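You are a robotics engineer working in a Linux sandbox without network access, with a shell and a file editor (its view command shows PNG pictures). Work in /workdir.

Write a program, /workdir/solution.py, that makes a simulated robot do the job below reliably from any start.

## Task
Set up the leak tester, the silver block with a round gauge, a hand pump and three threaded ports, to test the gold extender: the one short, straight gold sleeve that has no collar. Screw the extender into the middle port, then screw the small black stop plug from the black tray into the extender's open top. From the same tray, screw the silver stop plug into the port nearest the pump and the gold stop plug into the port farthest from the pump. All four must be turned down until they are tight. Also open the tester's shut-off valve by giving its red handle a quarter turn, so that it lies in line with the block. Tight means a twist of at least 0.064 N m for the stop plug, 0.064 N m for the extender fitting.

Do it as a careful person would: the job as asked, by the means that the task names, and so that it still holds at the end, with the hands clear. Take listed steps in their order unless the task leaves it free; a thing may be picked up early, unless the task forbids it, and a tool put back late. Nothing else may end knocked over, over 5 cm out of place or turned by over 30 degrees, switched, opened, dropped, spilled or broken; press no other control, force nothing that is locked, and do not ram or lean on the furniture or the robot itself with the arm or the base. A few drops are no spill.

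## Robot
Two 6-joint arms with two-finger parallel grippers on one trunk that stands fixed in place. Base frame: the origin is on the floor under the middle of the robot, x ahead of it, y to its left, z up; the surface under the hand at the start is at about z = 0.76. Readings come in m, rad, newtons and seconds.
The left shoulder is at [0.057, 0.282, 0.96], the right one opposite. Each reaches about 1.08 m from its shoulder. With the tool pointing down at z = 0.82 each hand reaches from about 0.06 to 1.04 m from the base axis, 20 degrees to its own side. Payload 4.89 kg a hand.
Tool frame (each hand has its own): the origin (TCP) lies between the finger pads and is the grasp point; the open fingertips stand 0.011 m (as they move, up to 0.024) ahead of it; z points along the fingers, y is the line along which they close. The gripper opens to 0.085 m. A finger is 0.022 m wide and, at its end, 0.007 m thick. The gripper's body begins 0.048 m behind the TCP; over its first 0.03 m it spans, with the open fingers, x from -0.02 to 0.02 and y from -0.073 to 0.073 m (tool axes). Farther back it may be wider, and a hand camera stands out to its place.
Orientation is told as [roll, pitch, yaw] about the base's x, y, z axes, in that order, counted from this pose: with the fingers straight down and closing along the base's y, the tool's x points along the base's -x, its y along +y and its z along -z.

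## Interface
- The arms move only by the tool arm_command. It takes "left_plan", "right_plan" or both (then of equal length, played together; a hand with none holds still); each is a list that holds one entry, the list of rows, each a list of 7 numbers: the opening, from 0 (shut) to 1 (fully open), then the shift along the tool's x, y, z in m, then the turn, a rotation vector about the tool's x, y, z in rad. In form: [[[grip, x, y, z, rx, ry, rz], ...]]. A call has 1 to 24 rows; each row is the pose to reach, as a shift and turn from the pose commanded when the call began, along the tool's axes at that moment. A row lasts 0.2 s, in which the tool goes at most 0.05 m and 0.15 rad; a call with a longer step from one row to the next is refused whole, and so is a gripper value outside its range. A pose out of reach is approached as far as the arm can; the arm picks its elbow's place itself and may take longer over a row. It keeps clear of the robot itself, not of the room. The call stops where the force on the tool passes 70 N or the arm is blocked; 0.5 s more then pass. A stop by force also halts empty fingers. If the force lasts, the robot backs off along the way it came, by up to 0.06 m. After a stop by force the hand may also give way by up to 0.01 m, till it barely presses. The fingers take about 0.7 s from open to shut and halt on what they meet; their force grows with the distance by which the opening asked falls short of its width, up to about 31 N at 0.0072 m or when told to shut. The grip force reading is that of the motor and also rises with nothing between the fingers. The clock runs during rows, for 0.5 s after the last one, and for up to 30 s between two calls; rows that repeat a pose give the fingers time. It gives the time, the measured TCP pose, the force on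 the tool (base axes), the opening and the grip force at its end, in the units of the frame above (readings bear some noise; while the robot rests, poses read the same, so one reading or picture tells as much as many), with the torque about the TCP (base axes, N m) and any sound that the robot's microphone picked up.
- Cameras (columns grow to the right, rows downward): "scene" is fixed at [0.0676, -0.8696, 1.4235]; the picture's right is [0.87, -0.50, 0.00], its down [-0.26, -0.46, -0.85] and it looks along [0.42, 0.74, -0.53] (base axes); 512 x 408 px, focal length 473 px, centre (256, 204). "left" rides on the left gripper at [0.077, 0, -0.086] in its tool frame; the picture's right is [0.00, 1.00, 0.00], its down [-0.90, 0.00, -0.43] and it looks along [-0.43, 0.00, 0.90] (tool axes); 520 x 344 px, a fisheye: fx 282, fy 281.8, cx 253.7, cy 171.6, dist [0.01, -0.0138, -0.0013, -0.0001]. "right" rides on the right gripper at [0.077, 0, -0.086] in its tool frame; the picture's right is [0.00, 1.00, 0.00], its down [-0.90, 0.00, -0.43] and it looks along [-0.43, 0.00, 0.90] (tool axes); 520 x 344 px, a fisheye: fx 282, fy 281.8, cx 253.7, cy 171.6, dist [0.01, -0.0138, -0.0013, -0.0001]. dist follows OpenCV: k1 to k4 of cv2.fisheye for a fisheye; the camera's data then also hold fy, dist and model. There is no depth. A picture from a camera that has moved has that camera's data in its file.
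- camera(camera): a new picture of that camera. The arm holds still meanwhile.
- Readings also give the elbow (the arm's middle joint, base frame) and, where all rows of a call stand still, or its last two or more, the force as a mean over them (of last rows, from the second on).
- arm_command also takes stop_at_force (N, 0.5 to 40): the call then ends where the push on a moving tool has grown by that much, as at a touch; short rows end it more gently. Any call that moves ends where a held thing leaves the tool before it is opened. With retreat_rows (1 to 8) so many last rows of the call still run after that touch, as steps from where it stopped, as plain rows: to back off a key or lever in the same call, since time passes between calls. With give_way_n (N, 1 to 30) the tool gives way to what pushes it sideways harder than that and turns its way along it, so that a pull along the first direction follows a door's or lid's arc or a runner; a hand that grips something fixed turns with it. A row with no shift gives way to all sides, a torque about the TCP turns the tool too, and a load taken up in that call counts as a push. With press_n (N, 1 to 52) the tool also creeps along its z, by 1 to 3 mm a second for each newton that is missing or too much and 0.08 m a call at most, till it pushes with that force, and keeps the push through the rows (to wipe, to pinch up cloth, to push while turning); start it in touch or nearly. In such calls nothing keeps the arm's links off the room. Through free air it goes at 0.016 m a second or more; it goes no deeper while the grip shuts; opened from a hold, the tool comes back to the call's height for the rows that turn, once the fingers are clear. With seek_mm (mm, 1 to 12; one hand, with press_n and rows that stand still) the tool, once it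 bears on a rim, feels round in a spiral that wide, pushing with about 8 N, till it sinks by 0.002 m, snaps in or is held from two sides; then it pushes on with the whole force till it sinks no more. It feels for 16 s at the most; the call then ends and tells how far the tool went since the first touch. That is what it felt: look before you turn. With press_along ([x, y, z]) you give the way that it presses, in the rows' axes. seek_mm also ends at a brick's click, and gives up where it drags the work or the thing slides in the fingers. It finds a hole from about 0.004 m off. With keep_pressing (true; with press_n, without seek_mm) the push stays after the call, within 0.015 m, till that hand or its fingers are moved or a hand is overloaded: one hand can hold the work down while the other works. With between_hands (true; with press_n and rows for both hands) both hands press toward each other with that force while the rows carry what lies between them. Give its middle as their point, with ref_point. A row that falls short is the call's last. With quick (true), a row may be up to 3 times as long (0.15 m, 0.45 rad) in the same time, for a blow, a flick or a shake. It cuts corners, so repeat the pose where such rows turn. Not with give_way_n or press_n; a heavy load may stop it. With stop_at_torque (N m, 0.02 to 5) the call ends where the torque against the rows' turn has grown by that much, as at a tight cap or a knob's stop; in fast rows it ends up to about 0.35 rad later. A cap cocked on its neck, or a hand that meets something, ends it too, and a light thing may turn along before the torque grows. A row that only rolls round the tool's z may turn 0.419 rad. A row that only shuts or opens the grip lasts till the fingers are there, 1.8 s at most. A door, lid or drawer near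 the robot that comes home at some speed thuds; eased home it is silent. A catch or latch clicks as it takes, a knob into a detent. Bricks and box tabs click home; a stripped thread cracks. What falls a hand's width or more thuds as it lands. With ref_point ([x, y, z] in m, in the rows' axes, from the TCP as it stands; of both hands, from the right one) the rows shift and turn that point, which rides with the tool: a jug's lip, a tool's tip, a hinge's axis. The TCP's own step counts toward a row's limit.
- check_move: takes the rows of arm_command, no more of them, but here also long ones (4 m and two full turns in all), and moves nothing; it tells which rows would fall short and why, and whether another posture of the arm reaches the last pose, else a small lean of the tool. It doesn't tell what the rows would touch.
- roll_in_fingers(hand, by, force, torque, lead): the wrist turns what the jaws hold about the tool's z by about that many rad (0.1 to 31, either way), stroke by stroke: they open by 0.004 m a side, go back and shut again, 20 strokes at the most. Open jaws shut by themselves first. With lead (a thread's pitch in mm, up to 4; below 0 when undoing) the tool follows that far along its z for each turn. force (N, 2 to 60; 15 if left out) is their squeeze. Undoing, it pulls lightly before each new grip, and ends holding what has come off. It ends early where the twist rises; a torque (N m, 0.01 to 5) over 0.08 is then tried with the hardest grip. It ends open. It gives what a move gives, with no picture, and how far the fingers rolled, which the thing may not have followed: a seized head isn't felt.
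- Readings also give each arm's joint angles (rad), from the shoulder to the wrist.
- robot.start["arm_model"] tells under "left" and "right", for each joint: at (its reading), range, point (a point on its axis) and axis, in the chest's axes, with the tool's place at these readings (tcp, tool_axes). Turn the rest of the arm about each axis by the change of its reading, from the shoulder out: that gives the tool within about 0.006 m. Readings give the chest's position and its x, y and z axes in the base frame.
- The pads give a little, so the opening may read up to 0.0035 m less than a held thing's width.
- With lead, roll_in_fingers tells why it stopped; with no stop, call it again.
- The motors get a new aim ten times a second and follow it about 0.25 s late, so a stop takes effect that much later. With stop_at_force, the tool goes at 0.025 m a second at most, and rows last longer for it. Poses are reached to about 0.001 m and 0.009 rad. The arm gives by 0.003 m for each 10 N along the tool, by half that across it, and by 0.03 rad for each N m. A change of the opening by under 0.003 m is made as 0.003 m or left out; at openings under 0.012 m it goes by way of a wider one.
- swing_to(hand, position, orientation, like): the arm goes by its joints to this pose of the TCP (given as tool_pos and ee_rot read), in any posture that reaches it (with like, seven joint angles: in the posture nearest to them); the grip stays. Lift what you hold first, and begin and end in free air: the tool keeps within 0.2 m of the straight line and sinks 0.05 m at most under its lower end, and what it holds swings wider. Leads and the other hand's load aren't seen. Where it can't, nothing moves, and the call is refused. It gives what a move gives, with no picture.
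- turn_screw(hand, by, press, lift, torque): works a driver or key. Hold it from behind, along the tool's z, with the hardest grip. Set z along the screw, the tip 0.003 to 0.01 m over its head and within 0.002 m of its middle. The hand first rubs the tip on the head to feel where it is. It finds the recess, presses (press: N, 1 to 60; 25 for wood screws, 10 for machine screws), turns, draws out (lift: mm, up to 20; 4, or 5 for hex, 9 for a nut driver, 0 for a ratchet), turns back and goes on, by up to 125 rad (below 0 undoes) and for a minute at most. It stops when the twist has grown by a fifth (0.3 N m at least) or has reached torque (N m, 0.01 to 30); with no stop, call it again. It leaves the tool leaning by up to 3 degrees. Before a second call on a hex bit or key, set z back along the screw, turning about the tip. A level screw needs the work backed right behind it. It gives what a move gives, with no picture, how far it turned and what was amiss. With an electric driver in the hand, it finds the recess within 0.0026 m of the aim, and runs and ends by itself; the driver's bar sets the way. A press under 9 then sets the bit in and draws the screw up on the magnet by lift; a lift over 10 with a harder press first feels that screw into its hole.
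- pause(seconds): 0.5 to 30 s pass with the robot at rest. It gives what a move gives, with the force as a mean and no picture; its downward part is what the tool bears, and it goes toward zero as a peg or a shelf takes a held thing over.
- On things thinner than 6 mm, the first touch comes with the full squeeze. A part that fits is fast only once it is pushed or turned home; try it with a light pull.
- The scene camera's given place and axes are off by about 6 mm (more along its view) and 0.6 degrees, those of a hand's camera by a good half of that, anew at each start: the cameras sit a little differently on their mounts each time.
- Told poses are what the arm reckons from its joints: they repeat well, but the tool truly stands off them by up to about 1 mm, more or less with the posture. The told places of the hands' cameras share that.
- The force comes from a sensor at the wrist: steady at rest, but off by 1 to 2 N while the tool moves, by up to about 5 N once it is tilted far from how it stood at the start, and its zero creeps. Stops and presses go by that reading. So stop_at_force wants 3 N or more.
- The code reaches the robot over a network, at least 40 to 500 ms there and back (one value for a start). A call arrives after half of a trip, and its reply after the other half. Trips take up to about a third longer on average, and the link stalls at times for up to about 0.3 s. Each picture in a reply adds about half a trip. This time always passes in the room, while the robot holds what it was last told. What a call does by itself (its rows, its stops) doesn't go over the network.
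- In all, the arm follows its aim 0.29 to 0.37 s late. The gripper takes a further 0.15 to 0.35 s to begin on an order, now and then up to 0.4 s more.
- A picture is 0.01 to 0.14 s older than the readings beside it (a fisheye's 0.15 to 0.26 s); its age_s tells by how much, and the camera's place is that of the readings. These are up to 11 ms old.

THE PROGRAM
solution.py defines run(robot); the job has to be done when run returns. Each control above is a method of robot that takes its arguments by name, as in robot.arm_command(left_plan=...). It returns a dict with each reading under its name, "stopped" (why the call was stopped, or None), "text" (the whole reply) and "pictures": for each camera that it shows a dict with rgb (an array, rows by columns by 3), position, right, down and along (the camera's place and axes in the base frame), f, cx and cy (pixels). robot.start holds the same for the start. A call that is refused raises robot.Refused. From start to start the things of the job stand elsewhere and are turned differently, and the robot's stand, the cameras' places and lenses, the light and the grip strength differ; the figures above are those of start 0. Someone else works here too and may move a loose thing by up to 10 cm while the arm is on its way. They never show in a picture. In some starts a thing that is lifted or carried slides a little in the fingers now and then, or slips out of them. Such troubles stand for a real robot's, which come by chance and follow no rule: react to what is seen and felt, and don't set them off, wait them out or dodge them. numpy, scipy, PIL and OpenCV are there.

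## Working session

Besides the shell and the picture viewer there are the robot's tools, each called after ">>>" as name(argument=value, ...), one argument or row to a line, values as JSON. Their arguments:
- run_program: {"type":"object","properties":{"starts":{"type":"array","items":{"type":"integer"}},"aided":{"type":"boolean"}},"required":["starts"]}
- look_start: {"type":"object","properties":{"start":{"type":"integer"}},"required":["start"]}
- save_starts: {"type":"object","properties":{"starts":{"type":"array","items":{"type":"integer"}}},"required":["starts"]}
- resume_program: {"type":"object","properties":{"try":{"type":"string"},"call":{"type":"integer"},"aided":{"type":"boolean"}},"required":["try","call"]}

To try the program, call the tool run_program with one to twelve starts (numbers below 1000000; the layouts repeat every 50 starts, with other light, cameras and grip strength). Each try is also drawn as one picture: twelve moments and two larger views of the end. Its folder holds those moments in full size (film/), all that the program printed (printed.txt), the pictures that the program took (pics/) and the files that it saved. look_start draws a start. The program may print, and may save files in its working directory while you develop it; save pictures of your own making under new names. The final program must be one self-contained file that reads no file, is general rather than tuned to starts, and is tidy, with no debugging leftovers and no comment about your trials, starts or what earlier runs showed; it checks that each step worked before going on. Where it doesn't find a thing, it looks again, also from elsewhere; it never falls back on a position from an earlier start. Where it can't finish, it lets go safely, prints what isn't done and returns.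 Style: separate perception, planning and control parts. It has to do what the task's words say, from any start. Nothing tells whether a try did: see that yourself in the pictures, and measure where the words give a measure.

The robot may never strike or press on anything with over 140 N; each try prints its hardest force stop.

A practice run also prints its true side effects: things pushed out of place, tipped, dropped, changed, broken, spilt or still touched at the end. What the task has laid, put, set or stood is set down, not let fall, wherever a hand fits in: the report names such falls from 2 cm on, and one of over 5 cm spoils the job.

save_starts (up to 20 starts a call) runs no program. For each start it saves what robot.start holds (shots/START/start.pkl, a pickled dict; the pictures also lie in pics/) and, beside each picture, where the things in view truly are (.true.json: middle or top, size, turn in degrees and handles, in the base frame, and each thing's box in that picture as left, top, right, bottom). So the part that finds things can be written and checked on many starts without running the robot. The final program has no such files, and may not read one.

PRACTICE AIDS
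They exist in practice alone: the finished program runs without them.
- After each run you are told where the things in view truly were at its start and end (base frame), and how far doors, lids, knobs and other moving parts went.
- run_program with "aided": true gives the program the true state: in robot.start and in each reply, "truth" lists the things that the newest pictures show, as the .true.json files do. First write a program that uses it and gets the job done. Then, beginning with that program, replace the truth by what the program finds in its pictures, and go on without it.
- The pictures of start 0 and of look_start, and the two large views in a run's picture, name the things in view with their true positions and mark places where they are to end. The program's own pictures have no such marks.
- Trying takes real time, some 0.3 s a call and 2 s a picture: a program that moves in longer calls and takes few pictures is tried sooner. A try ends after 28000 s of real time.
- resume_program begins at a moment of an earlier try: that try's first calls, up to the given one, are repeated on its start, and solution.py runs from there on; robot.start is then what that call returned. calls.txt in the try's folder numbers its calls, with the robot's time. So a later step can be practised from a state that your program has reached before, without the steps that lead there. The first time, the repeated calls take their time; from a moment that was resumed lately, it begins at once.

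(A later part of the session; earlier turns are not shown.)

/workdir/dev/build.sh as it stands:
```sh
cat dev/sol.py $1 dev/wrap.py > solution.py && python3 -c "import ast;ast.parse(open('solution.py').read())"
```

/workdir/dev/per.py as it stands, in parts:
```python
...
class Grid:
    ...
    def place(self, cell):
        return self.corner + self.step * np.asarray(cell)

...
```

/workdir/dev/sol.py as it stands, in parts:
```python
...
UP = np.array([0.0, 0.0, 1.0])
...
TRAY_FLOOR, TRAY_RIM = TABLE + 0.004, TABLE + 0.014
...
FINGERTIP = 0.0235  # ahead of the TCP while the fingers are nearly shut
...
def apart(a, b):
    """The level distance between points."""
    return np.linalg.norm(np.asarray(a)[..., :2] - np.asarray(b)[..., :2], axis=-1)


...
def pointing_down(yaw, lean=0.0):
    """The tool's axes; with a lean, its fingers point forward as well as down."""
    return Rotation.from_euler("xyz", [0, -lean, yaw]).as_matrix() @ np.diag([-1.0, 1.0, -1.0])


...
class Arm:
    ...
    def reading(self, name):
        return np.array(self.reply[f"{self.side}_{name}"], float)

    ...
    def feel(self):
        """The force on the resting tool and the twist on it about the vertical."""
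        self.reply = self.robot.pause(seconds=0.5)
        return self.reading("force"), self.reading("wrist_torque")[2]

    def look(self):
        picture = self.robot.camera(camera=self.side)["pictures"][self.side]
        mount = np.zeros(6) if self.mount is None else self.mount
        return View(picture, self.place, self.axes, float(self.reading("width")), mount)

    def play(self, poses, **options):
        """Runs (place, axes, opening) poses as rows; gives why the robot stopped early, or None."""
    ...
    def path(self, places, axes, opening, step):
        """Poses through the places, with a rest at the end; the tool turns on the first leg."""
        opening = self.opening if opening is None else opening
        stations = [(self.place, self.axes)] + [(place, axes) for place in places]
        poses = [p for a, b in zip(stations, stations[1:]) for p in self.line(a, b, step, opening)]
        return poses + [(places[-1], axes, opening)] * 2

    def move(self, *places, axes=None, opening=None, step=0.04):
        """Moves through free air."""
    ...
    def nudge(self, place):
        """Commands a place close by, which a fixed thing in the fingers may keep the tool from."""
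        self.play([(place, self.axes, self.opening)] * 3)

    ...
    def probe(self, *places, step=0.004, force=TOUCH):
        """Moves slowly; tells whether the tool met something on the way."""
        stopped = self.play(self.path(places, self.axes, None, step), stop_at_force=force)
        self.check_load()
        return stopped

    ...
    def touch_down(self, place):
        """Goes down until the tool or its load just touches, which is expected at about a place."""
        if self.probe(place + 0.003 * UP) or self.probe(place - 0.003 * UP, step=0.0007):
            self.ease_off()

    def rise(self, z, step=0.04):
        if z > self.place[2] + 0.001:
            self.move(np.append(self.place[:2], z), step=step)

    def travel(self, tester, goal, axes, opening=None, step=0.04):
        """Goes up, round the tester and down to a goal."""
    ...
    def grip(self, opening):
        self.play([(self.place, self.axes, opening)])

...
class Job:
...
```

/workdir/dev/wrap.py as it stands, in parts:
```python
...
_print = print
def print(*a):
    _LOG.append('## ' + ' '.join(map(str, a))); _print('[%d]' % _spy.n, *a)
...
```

```bash
cd /workdir && cat > dev/rec.py <<'E'
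import sys,re,glob
# compact story of the recoveries: rec.py run [from to]
for f in sorted(glob.glob('runs/%s/log.txt'%sys.argv[1])):
    a,b=(int(sys.argv[2]),int(sys.argv[3])) if len(sys.argv)>2 else (0,9999)
    out=[f.split('/')[1]];n=0;on=False;last=None;T=[]
    for l in open(f):
        m=re.match(r'(\d+) (\w) (\S+)',l)
        if m: n=int(m[1])
        if not a<=n<=b: continue
        if l.startswith('## Tr'): on=True; out.append('\n [%d] %s'%(n,l[16:56].strip()))
        if l.startswith('## Done'): on=False
        if not on and a==0: continue
        if 'start_thread ->' in l: out.append('thread:'+l.split()[2])
        if 'find_pose' in l:
            s,p=eval(l.split('->')[1].rsplit('(',1)[0]); out.append('P%d(%.2f %.0f,%.0f f%.0f t%.0f h%.0f)'%(n,s,p['xy'][0]*1e3,p['xy'][1]*1e3,p['floor']*1e3-760,p['tilt']*57.3,p['heading']*57.3) if s>.33 else 'p')
        if 'has_its_colour -> False' in l: out.append('nocol')
        if m and m[3].startswith(('grip<pinch','grip<grasp')): out.append('%s:w%s'%(m[3].split('<')[-1],re.search(r' w0\.0?(\d*)',l)[1]))
        if m and m[3].startswith(('grip<pinch','grip<grasp','move<rise<set_down','move<rise<tip_up','grip<tip_up','move<_bad','grip<_bad','probe<grasp')):
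            for t in re.findall(r" T(\(.*?\))",l):
                t=eval(t); out.append('{%s %.0f,%.0f,%.0f t%s}'%(t[0][0],t[1]*1e3,t[2]*1e3,t[3]*1e3-760,t[5]))
    print(*out)
E
python3 dev/rec.py '017*'
```

```text
017_start13 
 [47] gold extender slipped out of the fingers P71(0.65 399,-242 f0 t90 h220) lay_out:w163 {e 400,-242,9 t90} P97(0.61 360,-149 f0 t90 h90) lay_out:w163 P119(0.66 360,-149 f0 t90 h270) tip_up:w163 {e 360,-150,21 t90} {e 360,-148,10 t0} P139(0.91 360,-148 f0 t0 h0) pick:w163 thread:True 
 [230] black stop plug slipped out of the finge P240(0.64 408,77 f0 t0 h0) pick:w175 {s 409,77,5 t1} thread:True 
 [317] silver stop plug slipped out of the fing p p P339(0.72 325,53 f4 t0 h0) 
 [346] fingers met something beside the silver p p P368(0.79 325,52 f4 t0 h0) 
 [375] fingers met something beside the silver p p P397(0.74 325,53 f4 t0 h0) p P409(0.39 532,-206 f0 t180 h0) nocol p p P429(0.48 494,106 f32 t180 h0) nocol p p 
 [457] fingers met something beside the silver p p P481(0.77 326,52 f4 t0 h0) p p p p P513(0.46 494,106 f32 t180 h0) nocol p p P538(0.33 756,-330 f0 t90 h0) nocol P550(0.39 545,-204 f0 t90 h0) nocol 
 [554] silver stop plug was no longer where it p p P576(0.71 325,52 f4 t0 h0) p p p p P608(0.43 494,106 f32 t180 h0) nocol p p p {s 326,54,11 t25} 
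 [647] fingers met something beside the silver
017_start2 
 [47] gold extender slipped out of the fingers P61(0.61 436,-187 f0 t90 h20) lay_out:w171 {e 435,-187,9 t90} P97(0.70 357,-230 f0 t90 h270) lay_out:w164 {e 358,-231,8 t90} P119(0.64 360,-230 f0 t90 h90) tip_up:w168 {e 360,-231,8 t90} {e 360,-231,21 t90} {e 360,-233,10 t0} P139(0.88 361,-232 f0 t0 h0) pick:w164 {e 360,-232,10 t1} thread:True 
 [240] black stop plug slipped out of the finge p P256(0.74 404,200 f0 t180 h0) lay_out:w178 P279(0.71 360,281 f0 t180 h0) tip_up:w178 {s 360,281,5 t179} {s 360,281,17 t179} {s 365,299,5 t0} p p P315(0.78 358,48 f4 t0 h0) nocol P321(0.64 365,299 f0 t0 h0) pick:w178 {s 365,299,5 t1} thread:True 
 [388] silver stop plug slipped out of the fing p p P410(0.90 354,72 f4 t180 h0) lay_out:w175 P431(0.88 361,200 f0 t180 h0) tip_up:w175 {s 361,200,5 t180} {s 361,200,18 t180} {s 364,217,5 t0} p p P467(0.79 364,218 f0 t0 h0) pick:w171 thread:True 
 [551] gold stop plug slipped out of the finger P561(0.55 371,48 f4 t55 h310) p p lay_out:w175 {s 372,49,12 t55} P595(0.57 367,-105 f0 t90 h230) lay_out:w171 P616(0.66 361,-101 f0 t90 h270) tip_up:w171 {s 361,-100,21 t90} {s 362,-101,5 t0} P637(0.86 361,-101 f0 t0 h0) pick:w171 {s 362,-101,5 t1} thread:True
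```

```bash
cd /workdir && cat > dev/x_drag.py <<'E'


def run(robot):
    job = Job(robot); arm = job.left
    def state(tag):
        T = arm.reply['truth']
        _print(tag, arm.reading('tool_pos'), arm.reading('force'), [(t['centre'], t['tilt']) for t in T if t['name'] in ('stop plug', 'plug tray') and t['centre'][0] < .4 and t['centre'][1] > -.02])
    p = np.array([.325, .053, .775]); way = np.array([.6, -.8, 0])
    arm.travel(None, p + .004 * way + (FINGERTIP + .02) * UP, pointing_down(0), 0.0); arm.look(); arm.feel(); state('a')
    arm.touch_down(p + .004 * way + FINGERTIP * UP); state('b')
    arm.play(arm.path([arm.place + .018 * way], arm.axes, None, .0015), press_n=3); state('c')
    arm.rise(arm.place[2] + .02); state('d')
E
sh dev/build.sh dev/x_drag.py
```

```text
(no output)
```

>>> resume_program(
  try="017_start13",
  call=338,
  aided=true,
)

```text
start 13: the program ran to its end; ended at 754 s after 8 calls; force stops 0; side effects: stop plug tipped; picture: runs/018_start13/film.png
truly, at the start (base frame, m): second test port middle [0.495, 0.105, 0.796], turned -90.0 degrees; extender fitting middle [0.481, -0.262, 0.77], turned -105.0 degrees; first test port middle [0.495, 0.151, 0.796], turned -90.0 degrees; third test port middle [0.495, 0.059, 0.796], turned -90.0 degrees; shut-off valve middle [0.533, 0.185, 0.809], turned to 90.0 degrees (shut 0.0, open 90.0); air pump plunger middle [0.533, 0.223, 0.92], slid to -0.0 (shut 0.0, open 0.05); reservoir cap middle [0.73, 0.395, 0.946], turned -90.0 degrees; bottle cap middle [0.79, 0.28, 0.943], turned -80.0 degrees; bottle cap middle [0.77, 0.185, 0.943], turned -102.0 degrees; poly bag middle [0.583, -0.123, 0.772], turned -90.0 degrees; poly bag middle [0.569,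 -0.164, 0.772], turned -91.0 degrees; poly bag middle [0.519, -0.168, 0.77], turned -90.0 degrees; elbow fitting swivel middle [0.554, -0.202, 0.769], turned to -0.0 degrees (shut 0.0, open 360.0); elbow fitting middle [0.57, -0.202, 0.77], turned -45.0 degrees; poly bag middle [0.531, -0.118, 0.769], turned -90.0 degrees; elbow fitting middle [0.531, -0.205, 0.769], turned -90.0 degrees
truly, at the end (base frame, m): second test port middle [0.495, 0.105, 0.796], turned -90.0 degrees; extender fitting middle [0.495, 0.105, 0.806], turned -22.0 degrees; first test port middle [0.495, 0.151, 0.796], turned -90.0 degrees; third test port middle [0.495, 0.059, 0.796], turned -90.0 degrees; shut-off valve middle [0.533, 0.185, 0.809], turned to 90.0 degrees (shut 0.0, open 90.0); stop plug middle [0.326, 0.052, 0.772], turned -146.0 degrees; plug tray middle [0.35, 0.001, 0.767], turned -90.0 degrees; stop plug middle [0.347, -0.038, 0.769], turned -37.0 degrees; stop plug middle [0.495, 0.105, 0.817], turned -17.0 degrees; vent button middle [0.54, 0.057, 0.792], slid to -0.0 (shut 0.0, open 0.003); poly bag middle [0.531, -0.118, 0.769], turned -90.0 degrees; poly bag middle [0.519, -0.168, 0.77], turned -90.0 degrees; poly bag middle [0.583, -0.123, 0.772], turned -90.0 degrees; air pump plunger middle [0.533, 0.223, 0.92], slid to -0.0 (shut 0.0, open 0.05); elbow fitting swivel middle [0.516, -0.204, 0.769], turned to -0.0 degrees (shut 0.0, open 360.0); fitting collar middle [0.503, -0.493, 0.776], turned -90.0 degrees
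truly, parts that move: shut-off valve turns from 0 (shut) to 90 (open) degrees: 90 at the start, 90 to 90 on the way, 90 at the end; air pump plunger slides from 0 (shut) to 50 (open) mm: -0 at the start, -0 to -0 on the way, -0 at the end; elbow fitting swivel turns from 0 (shut) to 360 (open) degrees: -0 at the start, -0 to -0 on the way, -0 at the end; vent button slides from 0 (shut) to 3 (open) mm: -0 at the start, -0 to -0 on the way, -0 at the end; used elbow fitting swivel turns from 0 (shut) to 360 (open) degrees: -0 at the start, -0 to -0 on the way, -0 at the end; elbow fitting swivel turns from 0 (shut) to 360 (open) degrees: -0 at the start, -0 to -0 on the way, -0 at the end; elbow fitting swivel turns from 0 (shut) to 360 (open) degrees: -0 at the start, -0 to -0 on the way, -0 at the end; elbow fitting swivel turns from 0 (shut) to 360 (open) degrees: -0 at the start, -0 to -0 on the way, -0 at the end
a [0.3274 0.05   0.8181] [-0.1 -0.1  0.7] [([0.325, 0.054, 0.771], 25), ([0.35, 0.0, 0.767], 0)]
b [0.3276 0.0499 0.8008] [-0.2 -0.1  1.1] [([0.325, 0.054, 0.771], 24), ([0.35, 0.0, 0.767], 0)]
c [0.3379 0.0358 0.791 ] [-0.4 -0.2  1.2] [([0.326, 0.052, 0.772], 55), ([0.35, 0.001, 0.767], 0)]
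d [0.3378 0.0357 0.8111] [-0.5  0.  -0.2] [([0.326, 0.052, 0.772], 55), ([0.35, 0.001, 0.767], 0)]
```

```bash
cd /workdir && cat > dev/x_drag.py <<'E'


def run(robot):
    job = Job(robot); arm = job.left
    def plug(near):
        return min((t for t in arm.reply['truth'] if t['name'] == 'stop plug'), key=lambda t: apart(t['centre'], near))
    def state(tag, near):
        t = plug(near); _print(tag, arm.reading('tool_pos'), arm.reading('force'), t['centre'], t['tilt'], [t['centre'] for t in arm.reply['truth'] if t['name'] == 'plug tray'])
        return np.array(t['centre'])
    arm.look(); arm.feel()
    for c, way in (([.347, -.038], np.array([-.6, -.8, 0])), ([.325, .053], np.array([.6, -.8, 0]))):
        for k in range(3):
            t = plug(c); p = np.append(t['centre'][:2], t['foot_top_z'][1])
            arm.travel(None, p + .003 * way + (FINGERTIP + .02) * UP, pointing_down(np.arctan(way[1] / way[0])), 0.0)
            arm.probe(p + .003 * way + (FINGERTIP - .006) * UP, step=.001); arm.nudge(np.append(arm.place[:2], arm.reading('tool_pos')[2] - .001)); state('touch', c)
            arm.play(arm.path([arm.place + .014 * way], arm.axes, None, .0015)); state(' drag', c)
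            arm.rise(arm.place[2] + .02); c = state(' free', c)
E
sh dev/build.sh dev/x_drag.py
```

```text
(no output)
```

>>> resume_program(
  try="017_start13",
  call=338,
  aided=true,
)

```text
start 13: the program ran to its end; ended at 832 s after 36 calls; force stops 0; side effects: plug tray was pushed out of place; picture: runs/019_start13/film.png
truly, at the start (base frame, m): second test port middle [0.495, 0.105, 0.796], turned -90.0 degrees; extender fitting middle [0.481, -0.262, 0.77], turned -105.0 degrees; first test port middle [0.495, 0.151, 0.796], turned -90.0 degrees; third test port middle [0.495, 0.059, 0.796], turned -90.0 degrees; shut-off valve middle [0.533, 0.185, 0.809], turned to 90.0 degrees (shut 0.0, open 90.0); air pump plunger middle [0.533, 0.223, 0.92], slid to -0.0 (shut 0.0, open 0.05); reservoir cap middle [0.73, 0.395, 0.946], turned -90.0 degrees; bottle cap middle [0.79, 0.28, 0.943], turned -80.0 degrees; bottle cap middle [0.77, 0.185, 0.943], turned -102.0 degrees; poly bag middle [0.583, -0.123, 0.772], turned -90.0 degrees; poly bag middle [0.569, -0.164, 0.772], turned -91.0 degrees; poly bag middle [0.519, -0.168, 0.77], turned -90.0 degrees; elbow fitting swivel middle [0.554, -0.202, 0.769], turned to -0.0 degrees (shut 0.0, open 360.0); elbow fitting middle [0.57, -0.202, 0.77], turned -45.0 degrees; poly bag middle [0.531, -0.118, 0.769], turned -90.0 degrees; elbow fitting middle [0.531, -0.205, 0.769], turned -90.0 degrees
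truly, at the end (base frame, m): second test port middle [0.495, 0.105, 0.796], turned -90.0 degrees; extender fitting middle [0.495, 0.105, 0.806], turned -22.0 degrees; first test port middle [0.495, 0.151, 0.796], turned -90.0 degrees; third test port middle [0.495, 0.059, 0.796], turned -90.0 degrees; shut-off valve middle [0.533, 0.185, 0.809], turned to 90.0 degrees (shut 0.0, open 90.0); stop plug middle [0.319, -0.003, 0.769], turned -143.0 degrees; plug tray middle [0.343, -0.054, 0.767], turned -91.0 degrees; stop plug middle [0.338, -0.093, 0.769], turned -37.0 degrees; stop plug middle [0.495, 0.105, 0.817], turned -17.0 degrees; vent button middle [0.54, 0.057, 0.792], slid to -0.0 (shut 0.0, open 0.003); poly bag middle [0.531, -0.118, 0.769], turned -90.0 degrees; pressure needle middle [0.528, 0.121, 0.834], turned to -0.0 degrees (shut 0.0, open 265.0); poly bag middle [0.519, -0.168, 0.77], turned -90.0 degrees; poly bag middle [0.583, -0.123, 0.772], turned -90.0 degrees; elbow fitting swivel middle [0.516, -0.204, 0.769], turned to -0.0 degrees (shut 0.0, open 360.0); elbow fitting middle [0.531, -0.205, 0.769], turned -90.0 degrees
truly, parts that move: shut-off valve turns from 0 (shut) to 90 (open) degrees: 90 at the start, 90 to 90 on the way, 90 at the end; air pump plunger slides from 0 (shut) to 50 (open) mm: -0 at the start, -0 to -0 on the way, -0 at the end; elbow fitting swivel turns from 0 (shut) to 360 (open) degrees: -0 at the start, -0 to -0 on the way, -0 at the end; vent button slides from 0 (shut) to 3 (open) mm: -0 at the start, -0 to -0 on the way, -0 at the end; pressure needle turns from 0 (shut) to 265 (open) degrees: -0 at the start, -0 to -0 on the way, -0 at the end; elbow fitting swivel turns from 0 (shut) to 360 (open)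 degrees: -0 at the start, -0 to -0 on the way, -0 at the end; elbow fitting swivel turns from 0 (shut) to 360 (open) degrees: -0 at the start, -0 to -0 on the way, -0 at the end
touch [ 0.3448 -0.0417  0.7984] [-0.8  0.3  3.1] [0.347, -0.039, 0.769] 0 [[0.35, 0.0, 0.767]]
 drag [ 0.3367 -0.0521  0.7984] [0.3 1.  3.4] [0.339, -0.049, 0.769] 0 [[0.343, -0.01, 0.767]]
 free [ 0.3362 -0.0521  0.817 ] [-0.4 -0.1  0.3] [0.338, -0.049, 0.769] 0 [[0.343, -0.01, 0.767]]
touch [ 0.3364 -0.0515  0.7983] [-0.7  0.3  3.3] [0.338, -0.049, 0.769] 0 [[0.343, -0.01, 0.767]]
 drag [ 0.3277 -0.0624  0.7983] [0.4 1.1 3. ] [0.33, -0.06, 0.769] 0 [[0.334, -0.021, 0.767]]
 free [ 0.3273 -0.0625  0.817 ] [-0.5  0.2 -0.1] [0.33, -0.06, 0.769] 0 [[0.334, -0.021, 0.767]]
touch [ 0.3282 -0.0621  0.7984] [0.  0.2 3.1] [0.33, -0.06, 0.769] 0 [[0.334, -0.021, 0.767]]
 drag [ 0.3202 -0.0733  0.7982] [-0.1  1.2  4.1] [0.322, -0.071, 0.769] 0 [[0.326, -0.032, 0.767]]
 free [ 0.3198 -0.073   0.8173] [-0.8  0.1  0.1] [0.322, -0.071, 0.769] 0 [[0.326, -0.032, 0.767]]
touch [0.3051 0.0192 0.8031] [-0.6  0.3  3.3] [0.303, 0.022, 0.771] 23 [[0.326, -0.032, 0.767]]
 drag [0.313  0.0084 0.8019] [-0.4  0.5 -0.1] [0.303, 0.019, 0.769] 0 [[0.326, -0.032, 0.767]]
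 free [0.3129 0.0084 0.8221] [0.1 0.3 0.1] [0.303, 0.019, 0.769] 0 [[0.326, -0.032, 0.767]]
touch [0.3047 0.0162 0.7982] [-0.5  0.4  2.9] [0.303, 0.019, 0.769] 0 [[0.326, -0.032, 0.767]]
 drag [0.3131 0.0054 0.7983] [-1.1  1.   3.3] [0.311, 0.008, 0.769] 0 [[0.335, -0.043, 0.767]]
 free [0.3129 0.0056 0.8174] [-0.7  0.   0.1] [0.311, 0.008, 0.769] 0 [[0.335, -0.043, 0.767]]
touch [0.3131 0.0055 0.7984] [-0.7  0.3  3. ] [0.311, 0.008, 0.769] 0 [[0.335, -0.043, 0.767]]
 drag [ 0.3214 -0.0055  0.7985] [-0.8  0.8  3.4] [0.319, -0.003, 0.769] 0 [[0.343, -0.054, 0.767]]
 free [ 0.3212 -0.0055  0.8176] [-0.6  0.1  0.2] [0.319, -0.003, 0.769] 0 [[0.343, -0.054, 0.767]]
```

```bash
cd /workdir
cat > dev/x_drag.py <<'E'


def run(robot):
    job = Job(robot); arm = job.left
    def plug(near):
        return min((t for t in arm.reply['truth'] if t['name'] == 'stop plug'), key=lambda t: apart(t['centre'], near))
    def state(tag, near):
        t = plug(near); _print(tag, arm.reading('tool_pos'), arm.reading('width'), t['centre'], t['tilt'], [t['centre'] for t in arm.reply['truth'] if t['name'] == 'plug tray'])
        return np.array(t['centre'])
    arm.look(); arm.feel()
    c, way = [.325, .053], np.array([.6, -.8, 0])
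    t = plug(c); p = np.append(t['centre'][:2], t['foot_top_z'][1])
    arm.travel(None, p + .003 * way + (FINGERTIP + .02) * UP, pointing_down(np.arctan(way[1] / way[0])), 0.0)
    arm.probe(p + .003 * way + (FINGERTIP - .006) * UP, step=.001); arm.nudge(np.append(arm.place[:2], arm.reading('tool_pos')[2] - .001))
    arm.play(arm.path([arm.place + .014 * way], arm.axes, None, .0015))
    arm.rise(arm.place[2] + .02); c = state('free', c)
    way = np.array([.707, -.707, 0])
    for k in range(3):
        p = np.append(c[:2], TRAY_FLOOR + FINGERTIP + .002)
        arm.travel(None, p + .024 * way + .02 * UP, pointing_down(-np.pi / 4), 0.0)
        arm.probe(p + .024 * way); tray = np.array([t['centre'] for t in arm.reply['truth'] if t['name'] == 'plug tray'][0])
        arm.probe(np.append(tray[:2] + (-.0268, .0528), p[2]) + .018 * way, step=.002); arm.move(arm.place + .004 * way); arm.rise(arm.place[2] + .02); c = state('cornered', c)
        p = np.append(c[:2], TRAY_FLOOR + FINGERTIP + .002) + (0, .001 * (k - 1), 0)
        arm.move(p + .018 * way + .02 * UP, opening=.017)
        _print(arm.probe(p + .018 * way), arm.probe(p + .012 * way, step=.001)); state(' in', c)
        arm.grip(0.0); state(' shut', c)
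        arm.rise(arm.place[2] + .02); state(' up', c); arm.feel(); arm.feel(); arm.move(arm.place + .012 * way); state(' held', c)
        arm.move(arm.place - .02 * UP); arm.grip(.024); arm.rise(arm.place[2] + .02); c = state(' free', c)
E
sh dev/build.sh dev/x_drag.py
```

```text
(no output)
```

>>> resume_program(
  try="017_start13",
  call=338,
  aided=true,
)

```text
start 13: the program ran to its end; ended at 837 s after 55 calls; force stops 0; side effects: none; picture: runs/020_start13/film.png
truly, at the start (base frame, m): second test port middle [0.495, 0.105, 0.796], turned -90.0 degrees; extender fitting middle [0.481, -0.262, 0.77], turned -105.0 degrees; first test port middle [0.495, 0.151, 0.796], turned -90.0 degrees; third test port middle [0.495, 0.059, 0.796], turned -90.0 degrees; shut-off valve middle [0.533, 0.185, 0.809], turned to 90.0 degrees (shut 0.0, open 90.0); air pump plunger middle [0.533, 0.223, 0.92], slid to -0.0 (shut 0.0, open 0.05); reservoir cap middle [0.73, 0.395, 0.946], turned -90.0 degrees; bottle cap middle [0.79, 0.28, 0.943], turned -80.0 degrees; bottle cap middle [0.77, 0.185, 0.943], turned -102.0 degrees; poly bag middle [0.583, -0.123, 0.772], turned -90.0 degrees; poly bag middle [0.569, -0.164, 0.772], turned -91.0 degrees; poly bag middle [0.519, -0.168, 0.77], turned -90.0 degrees; elbow fitting swivel middle [0.554, -0.202, 0.769], turned to -0.0 degrees (shut 0.0, open 360.0); elbow fitting middle [0.57, -0.202, 0.77], turned -45.0 degrees; poly bag middle [0.531, -0.118, 0.769], turned -90.0 degrees; elbow fitting middle [0.531, -0.205, 0.769], turned -90.0 degrees
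truly, at the end (base frame, m): second test port middle [0.495, 0.105, 0.796], turned -90.0 degrees; extender fitting middle [0.495, 0.105, 0.806], turned -22.0 degrees; first test port middle [0.495, 0.151, 0.796], turned -90.0 degrees; third test port middle [0.495, 0.059, 0.796], turned -90.0 degrees; shut-off valve middle [0.533, 0.185, 0.809], turned to 90.0 degrees (shut 0.0, open 90.0); stop plug middle [0.303, 0.075, 0.769], turned -156.0 degrees; plug tray middle [0.332, 0.024, 0.767], turned -86.0 degrees; stop plug middle [0.333, -0.018, 0.769], turned -33.0 degrees; stop plug middle [0.495, 0.105, 0.817], turned -17.0 degrees; vent button middle [0.54, 0.057, 0.792], slid to -0.0 (shut 0.0, open 0.003); pressure needle middle [0.528, 0.121, 0.834], turned to -0.0 degrees (shut 0.0, open 265.0); poly bag middle [0.531, -0.118, 0.769], turned -90.0 degrees; air pump plunger middle [0.533, 0.223, 0.92], slid to -0.0 (shut 0.0, open 0.05); poly bag middle [0.519, -0.168, 0.77], turned -90.0 degrees; poly bag middle [0.583, -0.123, 0.772], turned -90.0 degrees; fitting collar middle [0.503, -0.493, 0.776], turned -90.0 degrees
truly, parts that move: shut-off valve turns from 0 (shut) to 90 (open) degrees: 90 at the start, 90 to 90 on the way, 90 at the end; air pump plunger slides from 0 (shut) to 50 (open) mm: -0 at the start, -0 to -0 on the way, -0 at the end; elbow fitting swivel turns from 0 (shut) to 360 (open) degrees: -0 at the start, -0 to -0 on the way, -0 at the end; vent button slides from 0 (shut) to 3 (open) mm: -0 at the start, -0 to -0 on the way, -0 at the end; pressure needle turns from 0 (shut) to 265 (open) degrees: -0 at the start, -0 to -0 on the way, -0 at the end
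free [0.3349 0.0403 0.822 ] 0.0 [0.326, 0.052, 0.769] 0 [[0.35, 0.0, 0.767]]
cornered [0.3382 0.0375 0.8089] 0.0 [0.322, 0.054, 0.769] 0 [[0.349, 0.002, 0.767]]
None None
 in [0.3304 0.0447 0.7891] 0.0168 [0.319, 0.055, 0.769] 0 [[0.346, 0.003, 0.767]]
 shut [0.3304 0.0447 0.7891] 0.0 [0.315, 0.059, 0.769] 0 [[0.343, 0.007, 0.767]]
 up [0.3305 0.0447 0.8097] 0.0 [0.315, 0.059, 0.769] 0 [[0.343, 0.007, 0.767]]
 held [0.3392 0.0359 0.8092] 0.0 [0.315, 0.059, 0.769] 0 [[0.343, 0.007, 0.767]]
 free [0.3391 0.0364 0.8091] 0.024 [0.315, 0.059, 0.769] 0 [[0.343, 0.007, 0.767]]
cornered [0.3317 0.0441 0.8095] 0.0 [0.314, 0.06, 0.769] 0 [[0.342, 0.009, 0.767]]
None None
 in [0.3224 0.0515 0.7896] 0.0168 [0.311, 0.062, 0.769] 0 [[0.339, 0.011, 0.767]]
 shut [0.3224 0.0514 0.7896] 0.0 [0.308, 0.066, 0.769] 0 [[0.338, 0.015, 0.767]]
 up [0.3224 0.0515 0.8094] 0.0 [0.308, 0.066, 0.769] 0 [[0.338, 0.015, 0.767]]
 held [0.3311 0.0432 0.8095] 0.0 [0.308, 0.066, 0.769] 0 [[0.338, 0.015, 0.767]]
 free [0.3314 0.0433 0.81  ] 0.024 [0.308, 0.066, 0.769] 0 [[0.338, 0.015, 0.767]]
cornered [0.3265 0.0523 0.8095] 0.0 [0.308, 0.067, 0.769] 0 [[0.337, 0.016, 0.767]]
None None
 in [0.3166 0.0589 0.7892] 0.0168 [0.304, 0.07, 0.769] 0 [[0.334, 0.019, 0.767]]
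 shut [0.3165 0.0596 0.7892] 0.0 [0.303, 0.075, 0.769] 0 [[0.332, 0.024, 0.767]]
 up [0.3169 0.0596 0.8096] 0.0 [0.303, 0.075, 0.769] 0 [[0.332, 0.024, 0.767]]
 held [0.3246 0.0515 0.8095] 0.0 [0.303, 0.075, 0.769] 0 [[0.332, 0.024, 0.767]]
 free [0.3248 0.0513 0.8091] 0.024 [0.303, 0.075, 0.769] 0 [[0.332, 0.024, 0.767]]
```

```bash
cd /workdir && python3 - <<'E'
s=open('dev/x_drag.py').read()
i=s.index('    way = np.array([.707')
s=s[:i]+'''    for c, way in ((c, np.array([.707, -.707, 0])), ([.347, -.038], np.array([.707, .707, 0]))):
      for aside in (.0185, .017, .0155):
        t = plug(c); p = np.append(t['centre'][:2], TRAY_FLOOR + .0105 + FINGERTIP) + aside * way
        arm.travel(None, p + .02 * UP, pointing_down(np.arctan(way[1] / way[0])), 0.0)
        _print(aside, arm.probe(p + .002 * UP, p - .0015 * UP + .0005 * way, p - .003 * UP + .0035 * way, p - .0055 * UP + .006 * way, step=.001)); state(' in', c)
        arm.rise(arm.place[2] + .02); state(' free', c)
        if plug(c)['tilt'] > 40: break
'''
open('dev/x_drag.py','w').write(s)
E
sh dev/build.sh dev/x_drag.py
```

```text
(no output)
```

>>> resume_program(
  try="017_start13",
  call=338,
  aided=true,
)

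```text
start 13: the program ran to its end; ended at 806 s after 25 calls; force stops 0; side effects: none; picture: runs/021_start13/film.png
truly, at the start (base frame, m): second test port middle [0.495, 0.105, 0.796], turned -90.0 degrees; extender fitting middle [0.481, -0.262, 0.77], turned -105.0 degrees; first test port middle [0.495, 0.151, 0.796], turned -90.0 degrees; third test port middle [0.495, 0.059, 0.796], turned -90.0 degrees; shut-off valve middle [0.533, 0.185, 0.809], turned to 90.0 degrees (shut 0.0, open 90.0); air pump plunger middle [0.533, 0.223, 0.92], slid to -0.0 (shut 0.0, open 0.05); reservoir cap middle [0.73, 0.395, 0.946], turned -90.0 degrees; bottle cap middle [0.79, 0.28, 0.943], turned -80.0 degrees; bottle cap middle [0.77, 0.185, 0.943], turned -102.0 degrees; poly bag middle [0.583, -0.123, 0.772], turned -90.0 degrees; poly bag middle [0.569, -0.164, 0.772], turned -91.0 degrees; poly bag middle [0.519, -0.168, 0.77], turned -90.0 degrees; elbow fitting swivel middle [0.554, -0.202, 0.769], turned to -0.0 degrees (shut 0.0, open 360.0); elbow fitting middle [0.57, -0.202, 0.77], turned -45.0 degrees; poly bag middle [0.531, -0.118, 0.769], turned -90.0 degrees; elbow fitting middle [0.531, -0.205, 0.769], turned -90.0 degrees
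truly, at the end (base frame, m): second test port middle [0.495, 0.105, 0.796], turned -90.0 degrees; extender fitting middle [0.495, 0.105, 0.806], turned -22.0 degrees; first test port middle [0.495, 0.151, 0.796], turned -90.0 degrees; third test port middle [0.495, 0.059, 0.796], turned -90.0 degrees; shut-off valve middle [0.533, 0.185, 0.809], turned to 90.0 degrees (shut 0.0, open 90.0); stop plug middle [0.347, -0.039, 0.769], turned -37.0 degrees; plug tray middle [0.35, 0.0, 0.767], turned -90.0 degrees; stop plug middle [0.326, 0.052, 0.769], turned -142.0 degrees; stop plug middle [0.495, 0.105, 0.817], turned -17.0 degrees; poly bag middle [0.531, -0.118, 0.769], turned -90.0 degrees; vent button middle [0.54, 0.057, 0.792], slid to -0.0 (shut 0.0, open 0.003); poly bag middle [0.519, -0.168, 0.77], turned -90.0 degrees; pressure needle middle [0.528, 0.121, 0.834], turned to -0.0 degrees (shut 0.0, open 265.0); poly bag middle [0.583, -0.123, 0.772], turned -90.0 degrees; elbow fitting swivel middle [0.516, -0.204, 0.769], turned to -0.0 degrees (shut 0.0, open 360.0); elbow fitting middle [0.531, -0.205, 0.769], turned -90.0 degrees
truly, parts that move: shut-off valve turns from 0 (shut) to 90 (open) degrees: 90 at the start, 90 to 90 on the way, 90 at the end; air pump plunger slides from 0 (shut) to 50 (open) mm: -0 at the start, -0 to -0 on the way, -0 at the end; elbow fitting swivel turns from 0 (shut) to 360 (open) degrees: -0 at the start, -0 to -0 on the way, -0 at the end; vent button slides from 0 (shut) to 3 (open) mm: -0 at the start, -0 to -0 on the way, -0 at the end; pressure needle turns from 0 (shut) to 265 (open) degrees: -0 at the start, -0 to -0 on the way, -0 at the end
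free [0.3349 0.0403 0.822 ] 0.0 [0.326, 0.052, 0.769] 0 [[0.35, 0.0, 0.767]]
0.0185 stopped in row 24 (left hand): the force on the tool changed by as much as was asked; the commanded pose now lies on the row's line, as far along as the tool got
 in [0.3397 0.0381 0.798 ] 0.0 [0.326, 0.052, 0.77] 5 [[0.35, 0.0, 0.767]]
 free [0.3389 0.0395 0.817 ] 0.0 [0.326, 0.053, 0.769] 0 [[0.35, 0.0, 0.767]]
0.017 stopped in row 23 (left hand): the force on the tool changed by as much as was asked; the commanded pose now lies on the row's line, as far along as the tool got
 in [0.3378 0.0415 0.7983] 0.0 [0.326, 0.053, 0.769] 0 [[0.35, 0.0, 0.767]]
 free [0.3371 0.0418 0.8164] 0.0 [0.326, 0.053, 0.769] 0 [[0.35, 0.0, 0.767]]
0.0155 stopped in row 21 (left hand): the force on the tool changed by as much as was asked; the commanded pose now lies on the row's line, as far along as the tool got
 in [0.3363 0.0432 0.7983] 0.0 [0.326, 0.053, 0.769] 0 [[0.35, 0.0, 0.767]]
 free [0.3358 0.0432 0.8182] 0.0 [0.326, 0.053, 0.769] 0 [[0.35, 0.0, 0.767]]
0.0185 stopped in row 23 (left hand): the force on the tool changed by as much as was asked; the commanded pose now lies on the row's line, as far along as the tool got
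 in [ 0.3595 -0.0247  0.7981] 0.0 [0.347, -0.039, 0.77] 5 [[0.35, 0.0, 0.767]]
 free [ 0.3583 -0.025   0.8161] 0.0 [0.346, -0.039, 0.769] 0 [[0.35, 0.0, 0.767]]
0.017 stopped in row 23 (left hand): the force on the tool changed by as much as was asked; the commanded pose now lies on the row's line, as far along as the tool got
 in [ 0.358  -0.0274  0.7982] 0.0 [0.347, -0.039, 0.769] 1 [[0.35, 0.0, 0.767]]
 free [ 0.357  -0.0267  0.8162] 0.0 [0.347, -0.039, 0.769] 0 [[0.35, 0.0, 0.767]]
0.0155 stopped in row 22 (left hand): the force on the tool changed by as much as was asked; the commanded pose now lies on the row's line, as far along as the tool got
 in [ 0.3576 -0.0283  0.7984] 0.0 [0.347, -0.039, 0.769] 0 [[0.35, 0.0, 0.767]]
 free [ 0.3571 -0.029   0.8183] 0.0 [0.347, -0.039, 0.769] 0 [[0.35, 0.0, 0.767]]
```

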